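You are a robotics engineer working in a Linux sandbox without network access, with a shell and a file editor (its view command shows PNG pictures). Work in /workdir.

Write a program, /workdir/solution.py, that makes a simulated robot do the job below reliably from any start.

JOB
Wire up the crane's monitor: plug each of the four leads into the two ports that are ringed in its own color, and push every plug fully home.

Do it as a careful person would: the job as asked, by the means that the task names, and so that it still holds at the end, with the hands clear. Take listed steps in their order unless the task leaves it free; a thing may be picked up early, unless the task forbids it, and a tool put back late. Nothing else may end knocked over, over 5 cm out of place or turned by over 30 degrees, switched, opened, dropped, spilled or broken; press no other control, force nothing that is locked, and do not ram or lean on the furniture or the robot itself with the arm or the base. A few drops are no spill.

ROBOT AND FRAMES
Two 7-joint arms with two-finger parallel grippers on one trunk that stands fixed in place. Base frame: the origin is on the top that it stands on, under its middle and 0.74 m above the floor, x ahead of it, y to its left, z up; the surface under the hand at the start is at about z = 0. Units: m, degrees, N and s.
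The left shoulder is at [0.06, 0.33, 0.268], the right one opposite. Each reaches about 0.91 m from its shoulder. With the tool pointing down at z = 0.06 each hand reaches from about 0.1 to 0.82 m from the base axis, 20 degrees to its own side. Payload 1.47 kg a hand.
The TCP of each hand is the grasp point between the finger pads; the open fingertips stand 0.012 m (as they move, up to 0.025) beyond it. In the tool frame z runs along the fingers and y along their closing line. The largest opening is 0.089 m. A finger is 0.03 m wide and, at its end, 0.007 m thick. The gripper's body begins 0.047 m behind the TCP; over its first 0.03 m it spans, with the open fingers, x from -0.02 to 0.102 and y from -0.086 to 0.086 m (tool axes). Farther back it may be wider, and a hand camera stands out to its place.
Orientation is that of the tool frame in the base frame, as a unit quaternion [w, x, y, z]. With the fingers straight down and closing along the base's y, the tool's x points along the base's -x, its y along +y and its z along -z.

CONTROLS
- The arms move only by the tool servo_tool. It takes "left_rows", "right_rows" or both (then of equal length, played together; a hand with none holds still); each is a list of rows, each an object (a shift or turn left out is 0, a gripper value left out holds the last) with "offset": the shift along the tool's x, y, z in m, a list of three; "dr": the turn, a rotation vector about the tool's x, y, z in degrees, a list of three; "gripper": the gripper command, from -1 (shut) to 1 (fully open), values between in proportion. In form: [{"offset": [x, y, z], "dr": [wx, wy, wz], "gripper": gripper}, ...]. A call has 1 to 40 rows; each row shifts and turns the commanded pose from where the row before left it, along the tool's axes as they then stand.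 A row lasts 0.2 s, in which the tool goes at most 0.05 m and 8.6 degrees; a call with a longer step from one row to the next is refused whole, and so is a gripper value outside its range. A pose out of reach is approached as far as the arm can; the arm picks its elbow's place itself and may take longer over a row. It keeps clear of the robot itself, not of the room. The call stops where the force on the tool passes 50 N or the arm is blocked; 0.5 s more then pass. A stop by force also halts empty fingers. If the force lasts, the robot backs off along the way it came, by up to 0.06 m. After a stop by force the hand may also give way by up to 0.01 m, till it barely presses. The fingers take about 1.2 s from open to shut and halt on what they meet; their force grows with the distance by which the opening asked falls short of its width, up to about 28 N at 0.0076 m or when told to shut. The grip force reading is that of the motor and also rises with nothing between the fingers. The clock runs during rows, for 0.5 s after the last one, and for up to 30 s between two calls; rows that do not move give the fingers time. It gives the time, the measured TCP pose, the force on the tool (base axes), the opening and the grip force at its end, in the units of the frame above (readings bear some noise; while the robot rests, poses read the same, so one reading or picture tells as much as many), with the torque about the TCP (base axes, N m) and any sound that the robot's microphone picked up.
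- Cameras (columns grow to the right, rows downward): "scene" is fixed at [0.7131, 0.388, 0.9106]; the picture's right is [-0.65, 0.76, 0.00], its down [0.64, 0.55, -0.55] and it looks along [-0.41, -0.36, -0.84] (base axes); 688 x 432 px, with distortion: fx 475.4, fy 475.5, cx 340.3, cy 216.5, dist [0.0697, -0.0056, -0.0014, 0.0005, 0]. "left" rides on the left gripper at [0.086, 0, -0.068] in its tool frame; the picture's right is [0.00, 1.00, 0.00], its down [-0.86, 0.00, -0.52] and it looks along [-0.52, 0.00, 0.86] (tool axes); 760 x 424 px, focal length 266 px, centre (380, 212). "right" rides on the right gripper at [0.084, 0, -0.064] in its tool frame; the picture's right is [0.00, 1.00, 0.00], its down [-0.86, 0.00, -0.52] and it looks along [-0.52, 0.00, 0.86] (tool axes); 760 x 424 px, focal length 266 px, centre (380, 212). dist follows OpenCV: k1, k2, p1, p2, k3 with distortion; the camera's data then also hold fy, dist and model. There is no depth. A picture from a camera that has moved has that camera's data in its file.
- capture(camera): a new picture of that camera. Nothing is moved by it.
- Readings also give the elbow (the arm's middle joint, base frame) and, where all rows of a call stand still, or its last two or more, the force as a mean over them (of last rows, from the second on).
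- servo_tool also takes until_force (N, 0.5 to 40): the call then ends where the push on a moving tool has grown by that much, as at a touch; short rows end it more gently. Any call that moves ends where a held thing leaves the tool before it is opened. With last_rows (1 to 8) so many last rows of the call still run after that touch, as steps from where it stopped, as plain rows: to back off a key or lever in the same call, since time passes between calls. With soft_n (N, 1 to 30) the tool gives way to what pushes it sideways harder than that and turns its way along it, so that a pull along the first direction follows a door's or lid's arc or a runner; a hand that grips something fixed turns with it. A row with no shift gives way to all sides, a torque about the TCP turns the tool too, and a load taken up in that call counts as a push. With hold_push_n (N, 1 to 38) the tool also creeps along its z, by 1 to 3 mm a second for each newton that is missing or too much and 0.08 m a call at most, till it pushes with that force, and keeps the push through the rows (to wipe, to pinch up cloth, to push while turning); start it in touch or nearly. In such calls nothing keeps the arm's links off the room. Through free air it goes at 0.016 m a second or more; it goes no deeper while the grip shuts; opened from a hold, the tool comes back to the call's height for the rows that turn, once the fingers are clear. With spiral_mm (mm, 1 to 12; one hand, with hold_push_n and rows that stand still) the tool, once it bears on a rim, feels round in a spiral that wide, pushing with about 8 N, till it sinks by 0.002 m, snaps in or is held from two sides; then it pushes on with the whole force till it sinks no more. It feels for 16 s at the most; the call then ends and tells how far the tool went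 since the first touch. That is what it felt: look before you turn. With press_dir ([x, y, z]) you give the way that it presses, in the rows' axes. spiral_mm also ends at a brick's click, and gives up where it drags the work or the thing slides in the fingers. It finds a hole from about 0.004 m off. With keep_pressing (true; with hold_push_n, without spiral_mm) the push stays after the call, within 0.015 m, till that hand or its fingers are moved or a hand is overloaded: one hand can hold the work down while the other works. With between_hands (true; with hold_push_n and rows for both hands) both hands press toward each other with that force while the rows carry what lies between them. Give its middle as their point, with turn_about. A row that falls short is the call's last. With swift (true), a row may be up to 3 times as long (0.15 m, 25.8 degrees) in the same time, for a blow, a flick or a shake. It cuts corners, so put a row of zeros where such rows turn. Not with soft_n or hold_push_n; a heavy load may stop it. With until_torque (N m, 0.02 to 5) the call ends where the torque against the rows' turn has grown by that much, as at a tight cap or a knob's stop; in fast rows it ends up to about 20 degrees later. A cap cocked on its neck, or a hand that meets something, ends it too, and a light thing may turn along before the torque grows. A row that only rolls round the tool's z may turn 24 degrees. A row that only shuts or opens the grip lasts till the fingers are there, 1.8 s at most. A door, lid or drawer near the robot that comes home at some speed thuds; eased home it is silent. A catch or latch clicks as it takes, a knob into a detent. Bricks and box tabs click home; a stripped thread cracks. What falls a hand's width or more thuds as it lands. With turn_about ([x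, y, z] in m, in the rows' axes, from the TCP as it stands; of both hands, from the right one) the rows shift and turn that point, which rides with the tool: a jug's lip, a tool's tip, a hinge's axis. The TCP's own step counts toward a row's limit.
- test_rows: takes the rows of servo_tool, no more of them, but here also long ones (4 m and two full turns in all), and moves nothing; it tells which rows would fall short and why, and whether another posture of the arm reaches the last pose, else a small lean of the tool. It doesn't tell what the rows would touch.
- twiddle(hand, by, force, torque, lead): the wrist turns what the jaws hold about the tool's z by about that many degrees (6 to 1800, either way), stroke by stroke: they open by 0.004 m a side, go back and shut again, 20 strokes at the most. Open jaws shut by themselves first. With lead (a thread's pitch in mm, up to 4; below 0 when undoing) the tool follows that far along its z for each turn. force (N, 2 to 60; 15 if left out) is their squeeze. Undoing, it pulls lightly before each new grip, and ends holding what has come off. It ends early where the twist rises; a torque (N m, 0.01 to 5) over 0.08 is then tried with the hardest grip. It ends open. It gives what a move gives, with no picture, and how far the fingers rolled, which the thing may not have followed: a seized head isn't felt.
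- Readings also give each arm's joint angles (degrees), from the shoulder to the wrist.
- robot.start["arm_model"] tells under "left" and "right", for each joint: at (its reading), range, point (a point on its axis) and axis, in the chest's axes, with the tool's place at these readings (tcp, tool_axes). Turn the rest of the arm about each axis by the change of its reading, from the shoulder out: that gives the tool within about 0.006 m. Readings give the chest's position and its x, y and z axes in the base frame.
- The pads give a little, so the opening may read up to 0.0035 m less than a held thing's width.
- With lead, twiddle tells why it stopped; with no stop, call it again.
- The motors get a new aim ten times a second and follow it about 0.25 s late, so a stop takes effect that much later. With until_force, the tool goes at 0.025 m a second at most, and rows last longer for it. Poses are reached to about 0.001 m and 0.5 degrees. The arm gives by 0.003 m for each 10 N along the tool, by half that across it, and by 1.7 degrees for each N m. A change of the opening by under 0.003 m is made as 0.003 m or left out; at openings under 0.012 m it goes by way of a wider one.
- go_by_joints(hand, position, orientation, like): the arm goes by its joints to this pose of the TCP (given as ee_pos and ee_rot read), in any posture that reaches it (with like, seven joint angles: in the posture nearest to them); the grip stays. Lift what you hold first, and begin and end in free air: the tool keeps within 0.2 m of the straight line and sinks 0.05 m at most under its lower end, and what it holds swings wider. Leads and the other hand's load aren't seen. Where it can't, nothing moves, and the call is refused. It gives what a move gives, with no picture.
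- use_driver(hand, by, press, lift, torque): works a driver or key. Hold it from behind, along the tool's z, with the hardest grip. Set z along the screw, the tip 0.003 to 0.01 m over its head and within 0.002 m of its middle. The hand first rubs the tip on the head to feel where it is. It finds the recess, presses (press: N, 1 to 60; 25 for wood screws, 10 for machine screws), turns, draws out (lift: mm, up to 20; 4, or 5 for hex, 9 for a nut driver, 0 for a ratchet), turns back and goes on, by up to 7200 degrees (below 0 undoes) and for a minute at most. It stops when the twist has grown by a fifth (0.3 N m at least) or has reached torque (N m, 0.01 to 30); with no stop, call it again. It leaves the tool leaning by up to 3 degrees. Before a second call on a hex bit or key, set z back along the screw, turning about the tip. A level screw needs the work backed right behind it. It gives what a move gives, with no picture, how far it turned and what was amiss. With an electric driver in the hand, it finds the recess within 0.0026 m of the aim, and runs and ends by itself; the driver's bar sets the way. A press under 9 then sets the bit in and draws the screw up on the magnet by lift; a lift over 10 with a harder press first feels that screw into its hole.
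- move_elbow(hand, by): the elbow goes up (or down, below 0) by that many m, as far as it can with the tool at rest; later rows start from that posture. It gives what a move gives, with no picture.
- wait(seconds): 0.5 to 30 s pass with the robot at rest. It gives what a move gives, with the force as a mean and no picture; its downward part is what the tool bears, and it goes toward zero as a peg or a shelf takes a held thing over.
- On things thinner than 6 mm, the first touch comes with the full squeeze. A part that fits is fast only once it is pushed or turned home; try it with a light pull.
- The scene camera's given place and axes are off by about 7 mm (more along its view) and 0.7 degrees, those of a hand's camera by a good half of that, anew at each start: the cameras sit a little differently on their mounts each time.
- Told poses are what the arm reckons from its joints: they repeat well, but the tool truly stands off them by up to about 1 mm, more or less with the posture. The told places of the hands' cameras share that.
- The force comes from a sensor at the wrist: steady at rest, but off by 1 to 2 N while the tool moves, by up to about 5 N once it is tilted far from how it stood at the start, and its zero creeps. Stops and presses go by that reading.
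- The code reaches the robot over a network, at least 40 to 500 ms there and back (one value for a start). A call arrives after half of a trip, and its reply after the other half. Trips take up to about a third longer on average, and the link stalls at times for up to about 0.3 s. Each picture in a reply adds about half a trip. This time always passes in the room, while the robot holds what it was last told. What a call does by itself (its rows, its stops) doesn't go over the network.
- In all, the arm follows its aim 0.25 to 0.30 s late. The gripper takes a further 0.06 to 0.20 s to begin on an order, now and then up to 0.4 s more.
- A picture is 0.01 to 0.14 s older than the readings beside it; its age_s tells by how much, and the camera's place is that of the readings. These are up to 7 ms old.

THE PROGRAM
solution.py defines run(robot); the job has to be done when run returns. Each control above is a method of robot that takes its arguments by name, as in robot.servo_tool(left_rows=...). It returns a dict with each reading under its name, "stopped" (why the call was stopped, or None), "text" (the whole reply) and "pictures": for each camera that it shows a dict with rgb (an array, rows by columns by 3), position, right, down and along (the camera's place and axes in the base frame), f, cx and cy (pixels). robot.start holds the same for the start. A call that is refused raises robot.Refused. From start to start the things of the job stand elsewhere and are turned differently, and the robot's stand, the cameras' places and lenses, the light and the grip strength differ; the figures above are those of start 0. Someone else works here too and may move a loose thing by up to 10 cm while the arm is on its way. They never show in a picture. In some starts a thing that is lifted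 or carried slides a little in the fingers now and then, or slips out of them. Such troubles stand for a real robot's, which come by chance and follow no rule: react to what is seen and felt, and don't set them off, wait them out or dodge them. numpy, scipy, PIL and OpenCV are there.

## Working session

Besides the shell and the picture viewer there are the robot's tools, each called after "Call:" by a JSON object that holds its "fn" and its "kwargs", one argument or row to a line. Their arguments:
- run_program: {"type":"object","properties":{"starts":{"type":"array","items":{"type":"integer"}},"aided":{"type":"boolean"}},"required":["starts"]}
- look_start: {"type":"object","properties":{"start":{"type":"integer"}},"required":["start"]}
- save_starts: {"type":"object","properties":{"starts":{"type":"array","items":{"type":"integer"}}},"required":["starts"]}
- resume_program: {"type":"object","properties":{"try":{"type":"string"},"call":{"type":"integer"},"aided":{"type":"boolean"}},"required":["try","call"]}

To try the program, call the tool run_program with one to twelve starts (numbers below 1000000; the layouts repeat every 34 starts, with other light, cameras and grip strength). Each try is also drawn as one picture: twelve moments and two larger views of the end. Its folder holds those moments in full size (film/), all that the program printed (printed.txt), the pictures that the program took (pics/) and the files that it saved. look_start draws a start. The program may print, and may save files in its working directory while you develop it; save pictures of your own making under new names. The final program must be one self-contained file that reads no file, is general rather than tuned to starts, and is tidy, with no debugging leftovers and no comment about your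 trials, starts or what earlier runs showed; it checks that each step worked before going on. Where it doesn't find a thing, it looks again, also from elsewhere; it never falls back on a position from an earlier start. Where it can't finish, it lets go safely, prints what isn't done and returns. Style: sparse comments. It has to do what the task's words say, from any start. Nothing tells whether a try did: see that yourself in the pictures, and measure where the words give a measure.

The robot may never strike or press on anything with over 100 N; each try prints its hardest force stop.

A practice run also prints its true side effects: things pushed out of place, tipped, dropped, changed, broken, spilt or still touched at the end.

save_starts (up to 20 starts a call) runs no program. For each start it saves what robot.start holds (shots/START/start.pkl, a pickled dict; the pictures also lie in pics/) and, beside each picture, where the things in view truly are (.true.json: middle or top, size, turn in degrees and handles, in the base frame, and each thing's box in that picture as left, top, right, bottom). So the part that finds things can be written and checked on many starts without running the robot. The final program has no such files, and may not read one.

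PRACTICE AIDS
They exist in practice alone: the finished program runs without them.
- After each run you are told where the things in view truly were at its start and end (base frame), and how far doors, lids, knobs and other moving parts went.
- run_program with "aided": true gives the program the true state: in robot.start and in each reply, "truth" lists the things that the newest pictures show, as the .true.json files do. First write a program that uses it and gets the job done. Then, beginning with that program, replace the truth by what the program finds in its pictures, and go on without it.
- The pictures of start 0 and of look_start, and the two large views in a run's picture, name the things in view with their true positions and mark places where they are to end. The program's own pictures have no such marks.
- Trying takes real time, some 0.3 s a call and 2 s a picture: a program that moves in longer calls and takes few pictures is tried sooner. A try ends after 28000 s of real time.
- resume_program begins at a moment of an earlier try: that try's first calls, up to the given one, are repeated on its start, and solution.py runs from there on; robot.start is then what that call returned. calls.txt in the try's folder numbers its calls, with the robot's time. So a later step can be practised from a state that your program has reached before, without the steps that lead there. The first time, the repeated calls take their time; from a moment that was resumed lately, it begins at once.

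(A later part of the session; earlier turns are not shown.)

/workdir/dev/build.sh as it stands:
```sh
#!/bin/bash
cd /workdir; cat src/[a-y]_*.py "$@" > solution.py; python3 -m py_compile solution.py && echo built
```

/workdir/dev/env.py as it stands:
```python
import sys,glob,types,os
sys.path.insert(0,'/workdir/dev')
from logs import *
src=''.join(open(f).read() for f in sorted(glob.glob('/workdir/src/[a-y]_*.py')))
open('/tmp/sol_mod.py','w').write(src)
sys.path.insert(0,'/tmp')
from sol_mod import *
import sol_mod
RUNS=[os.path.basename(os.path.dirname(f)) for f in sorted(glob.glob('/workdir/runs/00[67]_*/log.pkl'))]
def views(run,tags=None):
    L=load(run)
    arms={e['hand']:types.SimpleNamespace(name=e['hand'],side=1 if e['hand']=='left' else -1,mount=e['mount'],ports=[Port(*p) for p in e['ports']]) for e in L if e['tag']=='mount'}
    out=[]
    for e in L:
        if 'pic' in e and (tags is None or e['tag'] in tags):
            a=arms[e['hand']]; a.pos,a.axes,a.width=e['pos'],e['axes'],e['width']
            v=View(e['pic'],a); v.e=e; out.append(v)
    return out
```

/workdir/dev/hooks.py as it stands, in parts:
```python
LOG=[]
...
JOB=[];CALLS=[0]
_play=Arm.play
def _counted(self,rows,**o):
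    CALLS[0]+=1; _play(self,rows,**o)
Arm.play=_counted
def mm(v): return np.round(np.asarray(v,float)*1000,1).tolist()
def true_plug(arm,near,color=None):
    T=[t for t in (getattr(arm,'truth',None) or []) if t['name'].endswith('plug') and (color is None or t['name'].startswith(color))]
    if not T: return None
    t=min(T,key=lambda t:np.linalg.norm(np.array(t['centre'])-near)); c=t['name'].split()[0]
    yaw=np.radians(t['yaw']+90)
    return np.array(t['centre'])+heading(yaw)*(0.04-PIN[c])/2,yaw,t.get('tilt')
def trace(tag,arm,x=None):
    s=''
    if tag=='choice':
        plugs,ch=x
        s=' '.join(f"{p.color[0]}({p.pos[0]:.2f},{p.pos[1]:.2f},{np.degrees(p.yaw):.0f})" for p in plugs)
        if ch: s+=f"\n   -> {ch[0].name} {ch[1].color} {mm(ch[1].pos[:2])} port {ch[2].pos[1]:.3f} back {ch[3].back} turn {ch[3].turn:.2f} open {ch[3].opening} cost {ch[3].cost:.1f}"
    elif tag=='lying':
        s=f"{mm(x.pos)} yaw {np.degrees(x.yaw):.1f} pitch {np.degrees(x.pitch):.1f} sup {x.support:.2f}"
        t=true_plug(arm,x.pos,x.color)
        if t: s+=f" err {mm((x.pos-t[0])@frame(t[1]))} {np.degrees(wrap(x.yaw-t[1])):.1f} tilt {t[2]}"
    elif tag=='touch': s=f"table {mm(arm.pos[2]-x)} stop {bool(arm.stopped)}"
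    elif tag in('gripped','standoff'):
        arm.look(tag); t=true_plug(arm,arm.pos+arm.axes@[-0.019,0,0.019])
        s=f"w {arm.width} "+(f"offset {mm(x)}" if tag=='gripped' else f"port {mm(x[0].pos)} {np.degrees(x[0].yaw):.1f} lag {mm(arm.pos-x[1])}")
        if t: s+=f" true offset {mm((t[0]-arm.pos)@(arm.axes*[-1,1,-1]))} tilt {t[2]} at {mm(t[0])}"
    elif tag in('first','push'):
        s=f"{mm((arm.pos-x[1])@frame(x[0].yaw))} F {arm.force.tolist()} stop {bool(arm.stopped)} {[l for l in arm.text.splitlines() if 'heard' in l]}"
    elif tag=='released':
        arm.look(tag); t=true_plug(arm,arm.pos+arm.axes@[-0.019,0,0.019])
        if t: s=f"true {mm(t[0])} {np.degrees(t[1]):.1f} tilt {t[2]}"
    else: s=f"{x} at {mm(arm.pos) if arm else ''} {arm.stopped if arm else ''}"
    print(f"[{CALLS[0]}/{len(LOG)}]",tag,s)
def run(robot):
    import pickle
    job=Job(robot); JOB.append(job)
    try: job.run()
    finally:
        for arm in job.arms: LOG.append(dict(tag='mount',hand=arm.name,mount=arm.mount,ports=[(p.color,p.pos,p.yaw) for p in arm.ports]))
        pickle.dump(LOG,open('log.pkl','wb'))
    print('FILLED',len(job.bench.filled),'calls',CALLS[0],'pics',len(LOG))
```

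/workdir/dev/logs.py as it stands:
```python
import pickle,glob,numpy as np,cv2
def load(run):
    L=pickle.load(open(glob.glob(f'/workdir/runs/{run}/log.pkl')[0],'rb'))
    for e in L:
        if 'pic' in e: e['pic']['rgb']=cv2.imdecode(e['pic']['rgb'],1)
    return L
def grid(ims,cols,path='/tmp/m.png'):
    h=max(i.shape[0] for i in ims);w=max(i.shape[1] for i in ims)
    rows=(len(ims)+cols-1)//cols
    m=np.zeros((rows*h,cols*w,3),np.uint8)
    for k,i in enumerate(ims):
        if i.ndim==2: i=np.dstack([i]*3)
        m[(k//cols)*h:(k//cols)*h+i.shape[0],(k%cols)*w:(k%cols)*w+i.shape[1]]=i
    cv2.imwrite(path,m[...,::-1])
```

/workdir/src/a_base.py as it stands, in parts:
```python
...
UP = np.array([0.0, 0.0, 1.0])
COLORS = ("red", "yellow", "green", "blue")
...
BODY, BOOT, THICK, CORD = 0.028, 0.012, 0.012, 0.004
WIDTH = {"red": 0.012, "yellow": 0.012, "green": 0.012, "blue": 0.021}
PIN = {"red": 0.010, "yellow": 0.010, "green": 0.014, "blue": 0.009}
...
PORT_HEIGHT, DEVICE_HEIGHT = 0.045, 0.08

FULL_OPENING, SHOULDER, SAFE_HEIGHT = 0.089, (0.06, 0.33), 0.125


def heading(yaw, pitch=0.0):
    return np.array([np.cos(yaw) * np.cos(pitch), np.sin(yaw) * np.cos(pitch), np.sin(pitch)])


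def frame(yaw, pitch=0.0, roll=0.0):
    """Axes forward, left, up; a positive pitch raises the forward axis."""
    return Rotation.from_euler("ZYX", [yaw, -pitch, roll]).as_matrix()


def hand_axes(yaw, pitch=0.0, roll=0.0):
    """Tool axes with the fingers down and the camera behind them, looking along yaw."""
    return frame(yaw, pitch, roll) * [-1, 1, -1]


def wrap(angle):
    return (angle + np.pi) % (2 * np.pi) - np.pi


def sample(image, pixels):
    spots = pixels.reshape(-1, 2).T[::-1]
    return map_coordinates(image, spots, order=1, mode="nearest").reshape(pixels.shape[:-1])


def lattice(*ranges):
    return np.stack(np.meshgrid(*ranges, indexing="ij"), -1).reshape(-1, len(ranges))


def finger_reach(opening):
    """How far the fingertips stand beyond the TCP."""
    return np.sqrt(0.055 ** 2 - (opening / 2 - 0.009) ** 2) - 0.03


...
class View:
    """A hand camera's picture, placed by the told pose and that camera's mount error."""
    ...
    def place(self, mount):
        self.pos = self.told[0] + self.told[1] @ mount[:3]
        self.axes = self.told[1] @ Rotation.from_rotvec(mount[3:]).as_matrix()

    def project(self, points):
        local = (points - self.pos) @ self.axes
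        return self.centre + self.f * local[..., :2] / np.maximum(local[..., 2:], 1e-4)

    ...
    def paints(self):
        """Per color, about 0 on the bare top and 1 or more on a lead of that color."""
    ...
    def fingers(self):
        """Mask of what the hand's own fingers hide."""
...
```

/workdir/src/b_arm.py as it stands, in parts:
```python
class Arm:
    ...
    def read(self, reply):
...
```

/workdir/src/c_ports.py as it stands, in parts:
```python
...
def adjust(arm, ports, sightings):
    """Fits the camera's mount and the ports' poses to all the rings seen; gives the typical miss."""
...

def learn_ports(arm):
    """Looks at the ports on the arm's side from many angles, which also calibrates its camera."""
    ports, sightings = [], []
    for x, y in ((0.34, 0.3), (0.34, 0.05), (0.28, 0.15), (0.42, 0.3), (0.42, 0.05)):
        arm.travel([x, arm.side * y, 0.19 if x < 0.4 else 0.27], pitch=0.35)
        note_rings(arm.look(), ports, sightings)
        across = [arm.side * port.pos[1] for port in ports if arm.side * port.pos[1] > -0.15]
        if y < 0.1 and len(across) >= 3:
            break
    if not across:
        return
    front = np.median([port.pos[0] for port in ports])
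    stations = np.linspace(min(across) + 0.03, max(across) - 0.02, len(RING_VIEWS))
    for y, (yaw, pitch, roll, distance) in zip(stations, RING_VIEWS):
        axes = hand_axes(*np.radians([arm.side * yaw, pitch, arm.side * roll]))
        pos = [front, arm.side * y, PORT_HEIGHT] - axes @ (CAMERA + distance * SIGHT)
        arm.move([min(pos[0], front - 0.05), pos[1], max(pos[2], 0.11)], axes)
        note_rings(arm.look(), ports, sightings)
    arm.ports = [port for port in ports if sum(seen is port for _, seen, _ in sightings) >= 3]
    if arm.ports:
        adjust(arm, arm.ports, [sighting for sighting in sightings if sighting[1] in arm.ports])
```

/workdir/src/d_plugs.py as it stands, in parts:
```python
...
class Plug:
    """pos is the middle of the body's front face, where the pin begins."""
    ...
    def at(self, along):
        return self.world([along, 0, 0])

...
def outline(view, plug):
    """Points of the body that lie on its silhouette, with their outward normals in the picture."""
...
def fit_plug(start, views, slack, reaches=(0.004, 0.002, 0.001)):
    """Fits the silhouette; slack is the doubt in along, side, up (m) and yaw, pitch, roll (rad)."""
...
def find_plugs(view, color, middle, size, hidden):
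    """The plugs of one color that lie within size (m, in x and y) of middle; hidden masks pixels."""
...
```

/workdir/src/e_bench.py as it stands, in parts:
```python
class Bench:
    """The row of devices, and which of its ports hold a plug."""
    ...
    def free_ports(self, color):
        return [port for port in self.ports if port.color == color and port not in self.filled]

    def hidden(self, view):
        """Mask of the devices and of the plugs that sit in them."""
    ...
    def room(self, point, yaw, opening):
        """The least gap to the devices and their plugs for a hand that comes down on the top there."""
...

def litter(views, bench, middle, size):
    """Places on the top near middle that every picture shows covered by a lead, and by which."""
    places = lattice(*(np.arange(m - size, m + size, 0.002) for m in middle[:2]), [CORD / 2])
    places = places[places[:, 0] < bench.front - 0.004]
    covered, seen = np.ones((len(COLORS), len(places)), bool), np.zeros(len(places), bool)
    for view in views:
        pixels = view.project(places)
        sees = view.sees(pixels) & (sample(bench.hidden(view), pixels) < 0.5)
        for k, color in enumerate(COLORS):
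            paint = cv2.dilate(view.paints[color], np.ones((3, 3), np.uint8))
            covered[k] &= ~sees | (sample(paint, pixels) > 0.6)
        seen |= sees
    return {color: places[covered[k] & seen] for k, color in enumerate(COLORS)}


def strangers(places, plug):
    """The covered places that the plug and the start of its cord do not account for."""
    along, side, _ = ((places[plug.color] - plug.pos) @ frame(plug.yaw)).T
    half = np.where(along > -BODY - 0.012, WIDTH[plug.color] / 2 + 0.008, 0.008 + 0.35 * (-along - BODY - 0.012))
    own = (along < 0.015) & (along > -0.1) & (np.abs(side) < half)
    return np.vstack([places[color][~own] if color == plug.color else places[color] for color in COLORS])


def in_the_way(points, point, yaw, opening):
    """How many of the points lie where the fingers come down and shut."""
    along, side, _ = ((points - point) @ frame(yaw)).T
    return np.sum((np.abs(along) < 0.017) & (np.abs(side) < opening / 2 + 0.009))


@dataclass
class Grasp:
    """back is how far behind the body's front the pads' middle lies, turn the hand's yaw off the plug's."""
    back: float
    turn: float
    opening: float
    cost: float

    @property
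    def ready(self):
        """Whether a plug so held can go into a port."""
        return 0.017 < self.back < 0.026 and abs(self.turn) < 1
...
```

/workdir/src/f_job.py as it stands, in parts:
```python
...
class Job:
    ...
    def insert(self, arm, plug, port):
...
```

```bash
cd /workdir && python3 - <<'E'
s=open('dev/env.py').read()
s=s.replace("a=arms[e['hand']]; a.pos","e['i']=L.index(e) if False else None; a=arms[e['hand']]; a.pos").replace("e['i']=L.index(e) if False else None; ","")
s=s.replace("    for e in L:\n        if 'pic' in e and","    for i,e in enumerate(L):\n        e['i']=i\n        if 'pic' in e and")
s+='''
def true_plug(v,near,color=None):
    T=[t for t in v.e['truth'] if t['name'].endswith('plug') and (color is None or t['name'].startswith(color))]
    t=min(T,key=lambda t:np.linalg.norm(np.array(t['centre'])-near)); c=t['name'].split()[0]
    yaw=np.radians(t['yaw']+90)
    return Plug(c,np.array(t['centre'])+heading(yaw)*(0.04-PIN[c])/2,yaw,np.radians(t.get('tilt',90)-90))
def mm(v): return np.round(np.asarray(v,float)*1000,1).tolist()
def crop(v,p,size=100,z=3,text=''):
    c=v.project(p.middle)
    a=cv2.resize(cv2.getRectSubPix(v.rgb,(size,size),(float(c[0]),float(c[1]))),None,fx=z,fy=z,interpolation=cv2.INTER_CUBIC)
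    for s in outline(v,p)[1]: cv2.circle(a,tuple(((s-c+size/2)*z).astype(int)),0,(255,0,255),-1)
    cv2.putText(a,text,(2,12),0,0.4,(255,0,255)); return a
'''
open('dev/env.py','w').write(s)
E
cat > dev/t_hand.py <<'E'
import sys; sys.path.insert(0,'/workdir/dev')
from env import *
ims=[]
for run in sys.argv[1:]:
    V=views(run,('gripped','standoff'))
    for g,s in zip(V[::2],V[1::2]):
        out=[]
        for v in (g,s):
            pos,axes,w=v.hand; H=axes*[-1,1,-1]; yaw=np.arctan2(H[1,0],H[0,0])
            T=true_plug(v,pos+H@[0.019,0,-0.019])
            v.fingers=np.zeros_like(v.fingers)
            p0=Plug(T.color,pos+H@[0.019,0,0.006-g.hand[0][2]],yaw,np.arcsin(H[2,0]))
            p=fit_plug(p0,[v],(0.004,0.003,0.0001,0.005,0.002,0.002))
            q=fit_plug(p,[v],(0.004,0.003,0.004,0.005,0.1,0.002),(0.001,0.001))
            out.append(((p.pos-pos)@H,p.support,(q.pos-p.pos)@H,np.degrees(q.pitch),(T.pos-pos)@H))
        ims.append(crop(v,p,110,2))
        port=min(s.arm.ports,key=lambda P:np.linalg.norm(P.pos-p.pos))
        pe=port.pos-[0.45,round(port.pos[1]/0.005)*0.005,0.045]
        print(run[4:],g.e['hand'][0],T.color[0],'grip',mm(out[0][0][:2]),'d',mm((out[1][0]-out[0][0])[:2]),'sup %.2f %.2f'%(out[0][1],out[1][1]),'| err',mm((out[1][0]-out[1][4])[:2]),'port',mm(pe),'| free',mm(out[0][2][[0,2]]),'%.1f'%out[0][3],mm(out[1][2][[0,2]]),'%.1f'%out[1][3])
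grid(ims[:21],7)
E
python3 dev/t_hand.py 008_start0 008_start1 008_start2
```

```text
start0 r g grip [18.7, 1.6] d [-0.2, 0.5] sup 0.92 0.92 | err [2.9, 1.4] port [1.3, 1.1, 1.0] | free [1.8, -1.2] 3.6 [2.0, -1.4] 2.9
start0 l b grip [18.4, -1.2] d [-0.5, -0.4] sup 0.82 0.78 | err [-1.9, -1.7] port [0.3, -0.6, -0.6] | free [0.6, -0.3] 1.2 [1.4, -1.0] 1.7
start0 r r grip [21.0, 1.9] d [0.8, -0.3] sup 0.83 0.84 | err [3.2, 1.9] port [1.7, 1.0, 1.0] | free [3.0, -2.1] 2.4 [2.5, -1.6] 3.0
start0 r b grip [17.8, 1.9] d [1.5, -1.0] sup 0.94 0.74 | err [1.7, 0.3] port [1.6, 1.0, 1.0] | free [2.3, -1.7] 3.0 [0.2, 0.0] 0.7
start0 r g grip [19.3, 1.5] d [-0.3, 0.2] sup 0.83 0.90 | err [1.8, 1.0] port [1.5, 1.1, 1.0] | free [2.2, -1.6] 2.1 [2.1, -1.4] 3.4
start0 l y grip [17.7, -0.6] d [-0.1, 0.1] sup 0.84 0.76 | err [-0.6, -0.5] port [0.3, -0.6, -0.6] | free [3.2, -2.2] 3.4 [3.1, -2.2] 3.5
start0 l y grip [18.0, -0.5] d [0.6, -0.1] sup 0.59 0.73 | err [-1.6, -0.3] port [0.3, -0.6, -0.6] | free [3.3, -2.4] 3.1 [3.9, -2.9] 2.0
start0 l r grip [16.8, -0.9] d [3.5, -0.1] sup 0.62 0.48 | err [3.3, -0.7] port [0.5, -0.5, -0.7] | free [3.2, -2.3] 2.7 [2.0, -1.0] 3.1
start1 l r grip [17.9, 0.8] d [0.2, -1.0] sup 0.48 0.73 | err [-2.2, -1.0] port [-0.1, -0.0, -1.6] | free [0.0, 0.0] 1.8 [-0.2, 0.3] 1.6
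start1 l y grip [16.2, 0.4] d [0.2, -0.4] sup 0.60 0.35 | err [-1.8, -0.7] port [-0.4, -0.3, -1.1] | free [2.1, -1.8] 0.8 [1.9, -1.8] -2.2
start1 l b grip [18.1, -0.0] d [0.1, -0.3] sup 0.86 0.80 | err [-2.4, -0.5] port [-0.3, -0.1, -1.3] | free [2.7, -2.2] 1.7 [0.5, -0.4] 0.7
start1 l b grip [14.9, -0.9] d [0.2, 0.6] sup 0.63 0.75 | err [-3.1, -0.4] port [-0.0, -0.2, -1.6] | free [3.2, -2.8] 0.6 [0.9, -0.7] 1.3
start1 r g grip [21.0, -1.6] d [-0.2, -0.2] sup 0.81 0.86 | err [0.8, -2.7] port [0.6, -2.3, -0.1] | free [1.6, -1.1] 0.5 [-0.0, 0.4] 1.9
start1 r g grip [18.7, -1.8] d [1.6, 0.0] sup 0.80 0.84 | err [1.7, -2.4] port [0.6, -2.3, -0.1] | free [0.9, -0.5] 2.5 [0.3, 0.2] 2.4
start1 r g grip [23.3, -1.7] d [-1.5, 0.0] sup 0.78 0.86 | err [-0.4, -1.8] port [0.3, -2.2, -0.2] | free [-0.1, 0.3] -0.2 [0.4, 0.1] 2.5
start1 r g grip [17.8, -1.2] d [0.2, -0.5] sup 0.73 0.81 | err [1.6, -1.9] port [0.3, -2.2, -0.2] | free [1.9, -1.5] 2.7 [1.5, -1.2] 2.7
start1 l r grip [16.8, 0.1] d [3.4, 0.0] sup 0.54 0.49 | err [2.6, 0.1] port [-0.4, -0.4, -1.1] | free [0.8, -0.5] 1.7 [2.0, -1.4] 1.3
start2 r r grip [17.9, 0.8] d [3.9, -0.8] sup 0.67 0.73 | err [6.0, 0.1] port [1.5, -0.4, 0.9] | free [3.1, -2.2] 2.7 [0.7, -0.1] 2.0
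start2 l b grip [19.4, 0.4] d [-0.4, -0.7] sup 0.85 0.77 | err [-1.7, -0.9] port [-0.3, -1.1, -0.6] | free [0.5, -0.1] 2.5 [0.6, -0.2] 2.4
start2 r b grip [18.0, 2.0] d [1.4, -1.8] sup 0.89 0.92 | err [1.9, -0.3] port [1.4, -0.4, 0.8] | free [0.1, 0.6] 5.7 [0.4, 0.5] 3.8
start2 l y grip [19.8, -0.5] d [-0.1, 0.5] sup 0.51 0.59 | err [-1.0, -0.6] port [0.2, -1.0, -0.7] | free [2.8, -2.0] 1.8 [3.1, -2.6] 1.4
start2 l r grip [16.5, -0.2] d [4.7, -0.1] sup 0.50 0.55 | err [2.6, -0.6] port [0.4, -0.8, -0.8] | free [2.7, -2.1] 2.5 [2.1, -1.2] 3.0
start2 r g grip [18.6, -0.8] d [0.4, 0.8] sup 0.75 0.68 | err [3.1, -0.2] port [1.3, -0.3, 0.8] | free [2.4, -1.7] 2.2 [-0.3, 0.4] 2.4
```

View /tmp/m.png

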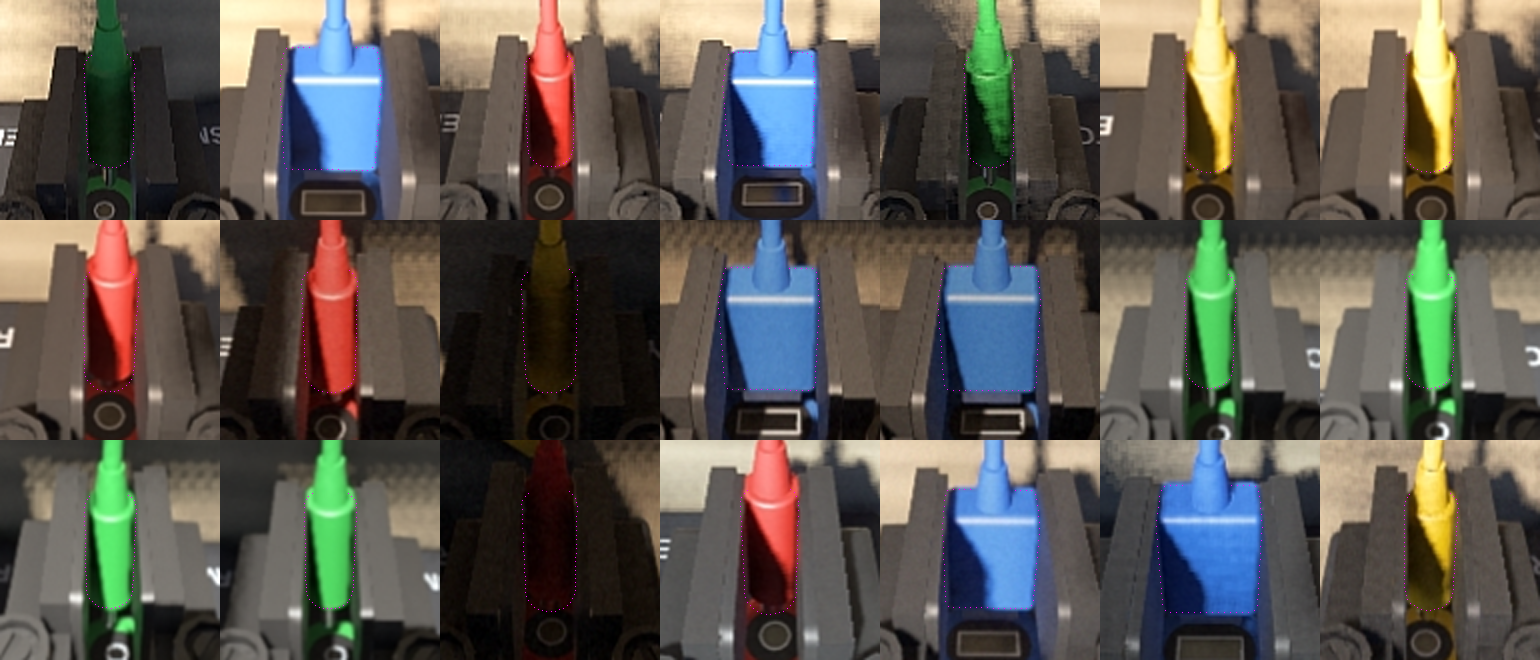

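```bash
cd /workdir && cat > src/b_arm.py <<'E'


class Arm:
    """One arm; aim is the pose that it was last told, ports are the ports as its camera places them."""

    def __init__(self, robot, name):
        self.robot, self.name = robot, name
        self.side = 1 if name == "left" else -1
        self.mount = np.zeros(6)
        self.ports = []
        self.snaps = 0
        self.read(robot.start)
        self.aim = self.pos, self.axes

    def read(self, reply):
        w, x, y, z = reply[self.name + "_ee_rot"]
        self.pos = np.array(reply[self.name + "_ee_pos"])
        self.axes = Rotation.from_quat([x, y, z, w]).as_matrix()
        self.force = np.array(reply[self.name + "_contact_force"])
        self.width = reply[self.name + "_gripper_width"]
        self.stopped = reply["stopped"]
        self.snaps += any("heard" in line and "snap" in line for line in reply["text"].splitlines())

    @property
    def yaw(self):
        return np.arctan2(-self.axes[1, 0], -self.axes[0, 0])

    def rows(self, pos, axes, step):
        start, now = self.aim
        turn = Rotation.from_matrix(now.T @ axes).as_rotvec()
        count = int(np.ceil(np.clip(max(np.linalg.norm(pos - start) / step, np.linalg.norm(turn) / 0.13), 1, 38)))
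        rows = []
        for _ in range(count):
            rows.append({"offset": (now.T @ (pos - start) / count).tolist(),
                         "dr": np.degrees(turn / count).tolist()})
            now = now @ Rotation.from_rotvec(turn / count).as_matrix()
        return rows

    def play(self, rows, **options):
        self.read(self.robot.servo_tool(**{self.name + "_rows": rows}, **options))
        if self.stopped:
            self.aim = self.pos, self.axes

    def move(self, pos, axes=None, step=0.035, opening=None, **options):
        """Goes straight to a pose and tells whether it got there."""
        pos = np.array(pos, float)
        axes = self.aim[1] if axes is None else axes
        rows = self.rows(pos, axes, step) + [{}, {}]
        if opening is not None:
            rows[0]["gripper"] = 2 * opening / FULL_OPENING - 1
        self.play(rows, **options)
        if not self.stopped and np.linalg.norm(self.pos - pos) > 0.002:
            self.play([{}] * 3)
        turned = Rotation.from_matrix(self.axes.T @ axes).magnitude()
        there = not self.stopped and np.linalg.norm(self.pos - pos) < 0.005 and turned < 0.04
        self.aim = (pos, axes) if there else (self.pos, self.axes)
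        return there

    def press(self, pos, axes):
        """Aims at a pose close by, whether or not the hand can follow."""
        rows, self.aim = self.rows(pos, axes, 0.003), (pos, axes)
        self.play(rows + [{}, {}])

    def travel(self, pos, yaw=0.0, pitch=0.0, height=SAFE_HEIGHT, opening=None, **options):
        """Goes to a pose by way of a height that clears the plugs and devices."""
        if self.pos[2] < height - 0.005 and not self.move([*self.aim[0][:2], height], **options):
            return False
        over = np.array([*pos[:2], max(pos[2], height)])
        if abs(yaw - self.yaw) > 2.5:
            self.move((self.aim[0] + over) / 2, hand_axes((yaw + self.yaw) / 2), **options)
        there = self.move(over, hand_axes(yaw, pitch), opening=opening, **options)
        return there and (pos[2] >= height or self.move(pos, **options))

    def park(self):
        home = np.array([0.3, self.side * 0.42, 0.28])
        if np.linalg.norm(self.aim[0] - home) > 0.01:
            self.travel(home, opening=FULL_OPENING)

    def reaches(self, point, yaw):
        """Whether the arm, and above all its last joint, allows the hand upright at that place."""
        out = point[0] - SHOULDER[0], self.side * point[1] - SHOULDER[1]
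        return (0.14 < np.hypot(*out) < 0.68 and self.side * point[1] > -0.2 and point[0] > 0.13
                and np.arctan2(out[1], out[0]) - 0.8 < self.side * yaw < 2.7)

    def grip(self, opening):
        self.play([{"gripper": 2 * opening / FULL_OPENING - 1}])

    def look(self):
        return View(self.robot.capture(camera=self.name)["pictures"][self.name], self)

    def own(self, port):
        return next((own for own in self.ports
                     if own.color == port.color and np.linalg.norm(own.pos - port.pos) < 0.025), None)
E
python3 - <<'E'
s=open('/workdir/src/c_ports.py').read()
s=s.replace('''        adjust(arm, arm.ports, [sighting for sighting in sightings if sighting[1] in arm.ports])
''','''        adjust(arm, arm.ports, [sighting for sighting in sightings if sighting[1] in arm.ports])
        level(arm)
''')
s=s.replace('''

def learn_ports(arm):''','''

def level(arm):
    """The rings fix the camera's height least well; the ports' height over the top does it better."""
    error = np.median([port.pos[2] for port in arm.ports]) - PORT_HEIGHT
    if abs(error) < 0.004:
        arm.mount[:3] += error * np.array([0, -0.52, 0.86])
        for port in arm.ports:
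            port.pos = port.pos - error * UP


def learn_ports(arm):''')
open('/workdir/src/c_ports.py','w').write(s)

s=open('/workdir/src/e_bench.py').read()
s=s[:s.index("def litter(")]
s+='''def litter(views, bench, middle, size):
    """Per color, the places near middle that all pictures show covered by that lead."""
    heights = CORD / 2 + np.array([0, 0.012, 0.024, 0.036])
    places = lattice(*(np.arange(m - size, m + size, 0.002) for m in middle[:2]), heights)
    places = places[places[:, 0] < bench.front - 0.004]
    covered, seen = np.ones((len(COLORS), len(places)), bool), np.zeros(len(places))
    for view in views:
        pixels = view.project(places)
        sees = view.sees(pixels) & (sample(bench.hidden(view), pixels) < 0.5)
        for k, color in enumerate(COLORS):
            paint = cv2.dilate(view.paints[color], np.ones((3, 3), np.uint8))
            covered[k, sees] &= sample(paint, pixels[sees]) > 0.6
        seen += sees
    hanging = {port.color for port in bench.filled}
    lying = (places[:, 2] < CORD) & (seen > 0)
    return {color: places[covered[k] & (lying | (seen > 1) & (color in hanging))] for k, color in enumerate(COLORS)}


def strangers(places, plug):
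    """The covered places that the plug and the start of its cord do not account for."""
    along, side, _ = ((places[plug.color] - plug.pos) @ frame(plug.yaw)).T
    half = np.where(along > -BODY - 0.012, WIDTH[plug.color] / 2 + 0.008, 0.008 + 0.35 * (-along - BODY - 0.012))
    own = (along < 0.015) & (along > -0.11) & (np.abs(side) < half)
    return np.vstack([places[color][~own] if color == plug.color else places[color] for color in COLORS])


def in_the_way(points, point, yaw, opening, length=0.034):
    """How many of the points lie where the fingers come down and shut."""
    along, side, _ = ((points - point) @ frame(yaw)).T
    return np.sum((np.abs(along) < length / 2) & (np.abs(side) < opening / 2 + 0.009))


@dataclass
class Grasp:
    """back is how far behind the body's front the pads' middle lies, turn the hand's yaw off the plug's."""
    back: float
    turn: float
    opening: float
    cost: float

    @property
    def ready(self):
        """Whether a plug so held can go into a port."""
        return 0.017 < self.back < 0.026 and abs(self.turn) < 1


# How far behind the body's front the pads may take hold, and how much that is shunned.
HOLDS = ((0.02, 0), (0.0225, 0.4), (0.025, 1.5), (0.012, 10), (0.032, 10), (0.005, 12),
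         (0.057, 14), (0.07, 16), (0.085, 19))


def best_grasp(arm, plug, bench, points, failed):
    """The grasp that keeps best clear of the devices and the other leads, unlike those that failed here."""
    failed = [grasp for hand, other, grasp in failed
              if hand is arm and other.color == plug.color and np.linalg.norm(other.pos - plug.pos) < 0.012]
    options = []
    for back, cost in HOLDS:
        point = plug.at(-back)
        width = WIDTH[plug.color] if back < BODY + BOOT else 0.5 * (back - BODY)
        for skew, flip, margin in lattice([0, -0.17, 0.17, -0.35, 0.35], [0, 1], [0.02, 0.012]):
            turn = skew + flip * np.pi
            yaw, opening = wrap(plug.yaw + turn), round(width + margin + 0.03 * abs(skew), 3)
            if arm.reaches(point, yaw) and bench.room(point, yaw, opening) > 0.003:
                crowd = in_the_way(points, point, yaw, opening)
                again = sum(abs(grasp.back - back) < 0.01 and abs(grasp.turn - turn) < 1 for grasp in failed)
                again += sum(grasp.back == back and grasp.turn == turn for grasp in failed)
                options.append(Grasp(back, turn, opening, cost + 6 * abs(skew) + 11 * flip + 60 * (0.02 - margin)
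                                     + 0.1 * abs(yaw) + min(crowd / 2, 15 + crowd / 8) + 4 * again))
    return min(options, key=lambda grasp: grasp.cost, default=None)
'''
open('/workdir/src/e_bench.py','w').write(s)
E
cat > src/f_push.py <<'E'


def held_offset(arm, color, guess):
    """Where the held plug's front lies from the TCP (forward, left, up), or None if it is not seen there."""
    view = arm.look()
    view.fingers[:] = 0
    hand = arm.axes * [-1, 1, -1]
    start = Plug(color, arm.pos + hand @ guess, arm.yaw, np.arcsin(hand[2, 0]))
    plug = fit_plug(start, [view], (0.004, 0.003, 0.0001, 0.005, 0.002, 0.002))
    trace("held", arm, plug)
    return (plug.pos - arm.pos) @ hand if plug.support > 0.3 else None


def push(arm, yaw, zero, limit, end):
    """Pushes along yaw in short steps that give way sideways, until the force is limit (N) or the TCP at end."""
    axes, snaps = frame(yaw), arm.snaps
    for _ in range(16):
        force = (arm.force - zero) @ axes
        if arm.snaps > snaps:
            limit = min(limit, 17)
        if -force[0] >= limit or (arm.pos - end) @ axes[:, 0] > 0:
            break
        step = np.clip(0.0006 * (limit + force[0]), 0.001, 0.003), *np.clip(0.00022 * force[1:], -0.002, 0.002)
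        arm.press(arm.aim[0] + axes @ step, hand_axes(yaw))
        trace("push", arm, (yaw, end, zero))


def seat(arm, port, home):
    """Pushes the held plug home from just before the port; home is where the TCP should then be."""
    pin, snaps, zero = PIN[port.color], arm.snaps, arm.force
    end = home + port.inward * 0.005
    arm.move(home - port.inward * (pin - 0.004), step=0.001, until_force=3)
    touch = arm.pos
    trace("push", arm, (port.yaw, end, zero))
    push(arm, port.yaw, zero, 8, end)
    depth, gain = pin + (arm.pos - home) @ port.inward, (arm.pos - touch) @ port.inward
    if arm.snaps == snaps and depth < 0.005 and (depth < 0.0015 or gain < 0.001):
        arm.press(arm.pos, hand_axes(port.yaw))
        arm.play([{}] * 3, hold_push_n=10, spiral_mm=7, press_dir=[-1, 0, 0])
        arm.aim = arm.pos, arm.axes
        trace("spiral", arm, (port.yaw, end, zero))
        arm.press(arm.pos, hand_axes(port.yaw))
        if arm.snaps == snaps and (arm.pos - touch) @ port.inward < 0.001 and depth < 0.003:
            return False
    push(arm, port.yaw, zero, 17 if arm.snaps > snaps else 30, end)
    arm.press(arm.pos, hand_axes(port.yaw))
    return arm.snaps > snaps
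E
cat > src/g_job.py <<'E'


class Job:
    def __init__(self, robot):
        self.arms = [Arm(robot, "left"), Arm(robot, "right")]
        self.bench = None
        self.views = []
        self.failed = []

    def use(self, arm):
        for other in self.arms:
            if other is not arm:
                other.park()

    def find_ports(self):
        for arm in self.arms:
            self.use(arm)
            learn_ports(arm)
        left, right = self.arms
        self.bench = Bench(left.ports + [port for port in right.ports if not left.own(port)])

    def survey(self):
        """The loose plugs."""
        bench, found, self.views = self.bench, [], []
        stations = np.linspace(bench.span[0] + 0.03, bench.span[1], 4)
        for y in stations[::-1] if self.arms[0].pos[2] < self.arms[1].pos[2] else stations:
            arm = self.arms[int(y < 0.03)]
            self.use(arm)
            arm.travel([bench.front - 0.1, y, 0.18], pitch=-0.26, opening=FULL_OPENING)
            view = arm.look()
            self.views.append(view)
            for color in COLORS:
                if bench.free_ports(color):
                    found += [(plug.support - abs(plug.pos[1] - y), plug) for plug in
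                              find_plugs(view, color, [bench.front - 0.16, y], [0.17, 0.22], bench.hidden(view))]
        plugs = []
        for _, plug in sorted(found, key=lambda pair: -pair[0]):
            same = [other for other in plugs if other.color == plug.color]
            if (len(same) < len(bench.free_ports(plug.color))
                    and all(np.linalg.norm(plug.middle - other.middle) > 0.011 for other in same)):
                plugs.append(plug)
        return plugs

    def choose(self, plugs):
        """The arm, plug, port and grasp that are best done next."""
        bench, options = self.bench, []
        for plug in plugs:
            ports = bench.free_ports(plug.color)
            pair = sorted((other for other in plugs if other.color == plug.color), key=lambda other: other.pos[1])
            port = (ports[pair.index(plug)] if len(pair) == len(ports)
                    else min(ports, key=lambda port: abs(port.pos[1] - plug.pos[1])))
            points = strangers(litter(self.views, bench, plug.middle, 0.11), plug)
            buried = sum(max(1 - abs(other.middle[1] - port.pos[1]) / 0.07, 0)
                         * np.clip((other.middle[0] - bench.front + 0.18) / 0.1, 0, 1)
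                         for other in plugs if other is not plug)
            crosses = any((other.pos[1] - plug.pos[1]) * (other.pos[1] - port.pos[1]) < 0 for other in pair)
            for arm in self.arms:
                grasp = best_grasp(arm, plug, bench, points, self.failed)
                if grasp:
                    cost = grasp.cost + 6 * buried + 3 * crosses + 8 * abs(port.pos[1] - plug.pos[1])
                    cost += 10 * max(0.05 - arm.side * port.pos[1], 0) + 10 * (bench.front - plug.pos[0])
                    cost += 0 if self.serves(arm, port) else 12
                    options.append((cost, arm, plug, port, grasp))
        return min(options, key=lambda option: option[0], default=[None])[1:]

    def serves(self, arm, port):
        return arm.own(port) and arm.reaches(port.pos - port.inward * 0.04, port.yaw)

    def approach(self, arm, plug, grasp):
        """Hovers over a plug and plans the grasp anew from there; gives plug and grasp, or None if it is gone."""
        for _ in range(3):
            if not arm.travel([*plug.at(-grasp.back)[:2], SAFE_HEIGHT], wrap(plug.yaw + grasp.turn),
                              opening=grasp.opening):
                return None
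            view = arm.look()
            near = find_plugs(view, plug.color, plug.middle[:2], [0.025, 0.025], self.bench.hidden(view))
            if not near:
                return None
            plug = min(near, key=lambda other: np.linalg.norm(other.pos - plug.pos))
            points = strangers(litter(self.views + [view], self.bench, plug.middle, 0.11), plug)
            grasp = best_grasp(arm, plug, self.bench, points, self.failed)
            if not grasp:
                return None
            if (abs(wrap(plug.yaw + grasp.turn - arm.yaw)) < 0.4
                    and np.linalg.norm((plug.at(-grasp.back) - arm.pos)[:2]) < 0.03):
                return plug, grasp
        return None

    def pick(self, arm, plug, grasp):
        """Comes down on a plug or its cord and shuts; tells whether the hand holds what was meant."""
        def lower(height, **options):
            return arm.move([*plug.at(-grasp.back)[:2], height], hand_axes(wrap(plug.yaw + grasp.turn)), **options)

        if not (lower(SAFE_HEIGHT - 0.01, opening=grasp.opening) and lower(0.048, until_force=7)):
            return False
        seen = fit_plug(plug, [arm.look()], (0.003, 0.003, 0.0003, 0.1, 0.005, 0.005))
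        trace("lying", arm, seen)
        if seen.support > 0.55:
            plug = seen
        elif grasp.ready:
            return False
        reach = finger_reach(grasp.opening)
        if lower(reach + 0.008, until_force=6):
            lower(reach - 0.006, step=0.0012, until_force=3)
        trace("touch", arm, reach)
        if arm.pos[2] - reach > 0.007:
            return False
        arm.press(arm.pos + UP * 0.001, hand_axes(wrap(plug.yaw + grasp.turn)))
        arm.grip(0)
        trace("width", arm, arm.width)
        if grasp.back < BODY + BOOT:
            width = THICK if abs(plug.roll) > 1 else WIDTH[plug.color]
            held = -0.003 < arm.width - width < 0.005
        else:
            held = 0.0015 < arm.width < THICK
        if not held:
            arm.grip(grasp.opening)
        return held

    def draw_out(self, arm, plug):
        """Lifts the hand a little, and draws the plug from under any that sits above it."""
        above = any(np.linalg.norm((plug.pos - port.pos)[:2] + [BODY, 0]) < 0.055 for port in self.bench.filled)
        arm.move(arm.aim[0] + [-0.035 * above, 0, 0.014], until_force=8)

    def lay_down(self, arm, plug, port, turn, back):
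        """Lays the held lead on a clear place near its port, with the plug facing the devices if the wrist allows."""
        bench, start = self.bench, arm.pos
        points = strangers(litter(self.views, bench, [bench.front - 0.14, start[1]], 0.24), plug)
        points = points[::3]
        options = []
        for x, shift in lattice(bench.front - np.array([0.11, 0.135, 0.16, 0.185]), np.arange(-0.16, 0.161, 0.02)):
            middle = np.array([x, start[1] + shift, 0])
            for left in (0, -0.4, 0.4, -0.8, 0.8, -1.3, 1.3):
                for yaw in wrap(left + turn) + np.array([0, -2 * np.pi, 2 * np.pi]):
                    spot = middle - heading(left) * (back - BODY / 2)
                    if arm.reaches(spot, yaw) and bench.room(spot, yaw, 0.045) > 0.01:
                        cost = (in_the_way(points, middle, left, 0.055, 0.07) + 20 * abs(left) + 2 * abs(yaw - arm.yaw)
                                + 100 * np.linalg.norm((spot - start)[:2]) + 60 * abs(middle[1] - port.pos[1]))
                        cost += 0 if any(self.serves(hand, port) and hand.reaches(middle, left) for hand in self.arms) else 15
                        options.append((cost, spot, yaw))
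        if options:
            _, spot, yaw = min(options, key=lambda option: option[0])
            trace("lay", arm, (mm(spot), yaw))
            height = max(start[2], 0.06) if back < BODY + BOOT else start[2]
            arm.travel([*spot[:2], height], yaw, height=height, until_force=8)
        arm.move([*arm.pos[:2], 0.022], hand_axes(arm.yaw), step=0.003, until_force=4)
        arm.press(arm.pos + UP * 0.001, arm.aim[1])
        arm.grip(arm.width + 0.016)

    def insert(self, arm, plug, port, grasp):
        """Carries the held plug to the port and pushes it home; tells whether it snapped in."""
        own, pin = arm.own(port), PIN[plug.color]
        offset = held_offset(arm, plug.color, [grasp.back, 0, THICK / 2 - arm.pos[2]])
        self.draw_out(arm, plug)
        if offset is None or offset[2] < -0.023 or abs(arm.width - WIDTH[plug.color]) > 0.002:
            return False
        home = own.pos - frame(own.yaw) @ offset
        if not arm.travel(home - own.inward * (pin + 0.028) + UP * 0.012, own.yaw, height=CARRY_HEIGHT, until_force=8):
            trace("snag", arm)
            return False
        now = held_offset(arm, plug.color, offset) if arm.width > WIDTH[plug.color] - 0.002 else None
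        if now is None or abs(now[0] - offset[0]) > 0.0025 or now[0] < 0.0165:
            trace("slipped", arm, arm.width)
            return False
        home = own.pos - frame(own.yaw) @ (offset + now) / 2
        if not arm.move(home - own.inward * (pin + 0.005), until_force=8):
            trace("blocked", arm)
            return False
        trace("standoff", arm, (own, home))
        if seat(arm, own, home):
            return True
        arm.move(arm.pos - own.inward * 0.03, step=0.004)
        return False

    def handle(self, arm, plug, port, grasp):
        self.use(arm)
        planned = self.approach(arm, plug, grasp)
        plug, grasp = planned or (plug, grasp)
        trace("planned", arm, planned)
        if not (planned and self.pick(arm, plug, grasp)):
            self.failed.append((arm, plug, grasp))
            return
        if not (grasp.ready and self.serves(arm, port) and abs(plug.roll) < 1):
            self.draw_out(arm, plug)
        elif self.insert(arm, plug, port, grasp):
            self.bench.filled.append(port)
            arm.grip(WIDTH[plug.color] + 0.012)
            trace("released", arm)
            return
        self.failed.append((arm, plug, grasp))
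        if arm.width > 0.0015:
            self.lay_down(arm, plug, port, np.pi * (abs(grasp.turn) > 1), grasp.back)

    def run(self):
        self.find_ports()
        for _ in range(24):
            if len(self.bench.filled) == 8:
                break
            plugs = self.survey()
            choice = self.choose(plugs)
            trace("choice", None, (plugs, choice))
            if not choice:
                break
            self.handle(*choice)
        self.survey()
        for arm in self.arms:
            arm.park()


def run(robot):
    Job(robot).run()
E
rm src/f_job.py
python3 - <<'E'
s=open('/workdir/src/a_base.py').read()
s=s.replace("FULL_OPENING, SHOULDER, SAFE_HEIGHT = 0.089, (0.06, 0.33), 0.125\n","FULL_OPENING, SHOULDER = 0.089, (0.06, 0.33)\nSAFE_HEIGHT, CARRY_HEIGHT = 0.125, 0.11\n")
open('/workdir/src/a_base.py','w').write(s)
s=open('/workdir/dev/hooks.py').read()
a=s.index("def _counted"); b=s.index("Arm.play=")
s=s[:a]+'''def _counted(self,rows,**o):
    CALLS[0]+=1; _play(self,rows,**o)
    if self.stopped and (not o or 'until_force' in o and o['until_force']>5): print('   STOP',self.name,mm(self.pos),o,self.stopped[:110],self.force.tolist())
_move=Arm.move
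def _mv(self,pos,axes=None,**o):
    ok=_move(self,pos,axes,**o)
    if not ok and not self.stopped: print('   SHORT',self.name,mm(pos),mm(self.pos-pos),round(np.degrees(self.yaw)),self.reply[self.name+'_joint angles'],[l for l in self.reply['text'].splitlines() if not l.startswith(('left','right','chest','time'))])
    return ok
Arm.move=_mv
_read=Arm.read
def _rd(self,reply):
    self.reply=reply; _read(self,reply)
    h=[l for l in reply['text'].splitlines() if 'heard' in l and l.strip()!='heard: snap']
    if h: print('   ',h)
Arm.read=_rd
'''+s[b:]
a=s.index("def trace"); b=s.index("def run")
s=s[:a]+'''PUSH=[]
def trace(tag,arm,x=None):
    s=''
    if tag=='push':
        yaw,end,zero=x; d=(arm.pos-end)@frame(yaw)*1000+[5,0,0]; F=(arm.force-zero)
        PUSH.append(f"{d[0]:.1f}/{-F[0]:.0f}"+(f"({F[1]:.0f},{F[2]:.0f})" if np.hypot(F[1],F[2])>4 else '')+('*' if 'snap' in arm.reply['text'] else '')); trace.last=d; return
    if PUSH: print('    push',' '.join(PUSH),'yz',trace.last[1:].round(1)); PUSH.clear()
    if tag=='choice':
        plugs,ch=x
        s=' '.join(f"{p.color[0]}({p.pos[0]:.2f},{p.pos[1]:.2f},{np.degrees(p.yaw):.0f})" for p in plugs)
        if ch: s+=f" -> {ch[0].name[0]} {ch[1].color} {ch[1].pos[1]:.2f} port {ch[2].pos[1]:.3f}"
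        miss=8-len(JOB[0].bench.filled)-len(plugs)
        if miss: s+=f' MISSING {miss}'
    elif tag=='planned': s=f"back {x[1].back} turn {x[1].turn:.2f} open {x[1].opening} cost {x[1].cost:.1f}" if x else 'NONE'
    elif tag=='lying':
        s=f"{mm(x.pos[:2])} yaw {np.degrees(x.yaw):.1f} sup {x.support:.2f}"
        t=true_plug(arm,x.pos,x.color)
        if t: s+=f" err {mm((x.pos-t[0])@frame(t[1]))} {np.degrees(wrap(x.yaw-t[1])):.1f} tilt {t[2]}"
    elif tag=='touch': trace.touch=mm(arm.pos[2]-x); return
    elif tag=='width': s=f"{mm(x)} table {trace.touch}"
    elif tag=='held':
        H=arm.axes*[-1,1,-1]; t=true_plug(arm,x.pos,x.color)
        s=f"{mm((x.pos-arm.pos)@H)} sup {x.support:.2f}"
        if t: s+=f" true {mm((t[0]-arm.pos)@H)} tilt {t[2]}"
    elif tag=='standoff': s=f"port {mm(x[0].pos)} {np.degrees(x[0].yaw):.1f} lag {mm((arm.pos-x[1])[1:])}"
    elif tag=='spiral': s=f"{mm((arm.pos-x[1])@frame(x[0])+[0.005,0,0])} {'snap' in arm.reply['text']} {arm.stopped}"
    elif tag=='released':
        if getattr(arm,'truth',None):
            arm.look(tag); t=true_plug(arm,arm.pos+arm.axes@[-0.019,0,0.019])
            s=f"true {mm(t[0])} {np.degrees(t[1]):.1f} tilt {t[2]}"
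    else: s=f"{x} at {mm(arm.pos) if arm else ''}"
    print(f"[{CALLS[0]}/{len(LOG)}]",tag,s)
import builtins
_OUT=open('trace.txt','w')
def print(*a): builtins.print(*a,file=_OUT,flush=True)
'''+s[b:]
s=s.replace("    print('FILLED',len(job.bench.filled),'calls',CALLS[0],'pics',len(LOG))","    builtins.print('FILLED',len(job.bench.filled),'failed',len(job.failed),'calls',CALLS[0],'pics',len(LOG))")
open('/workdir/dev/hooks.py','w').write(s)
E
dev/build.sh dev/hooks.py; rm -rf runs/00[2-5]_* runs/009_*/pics
```

```text
built
```

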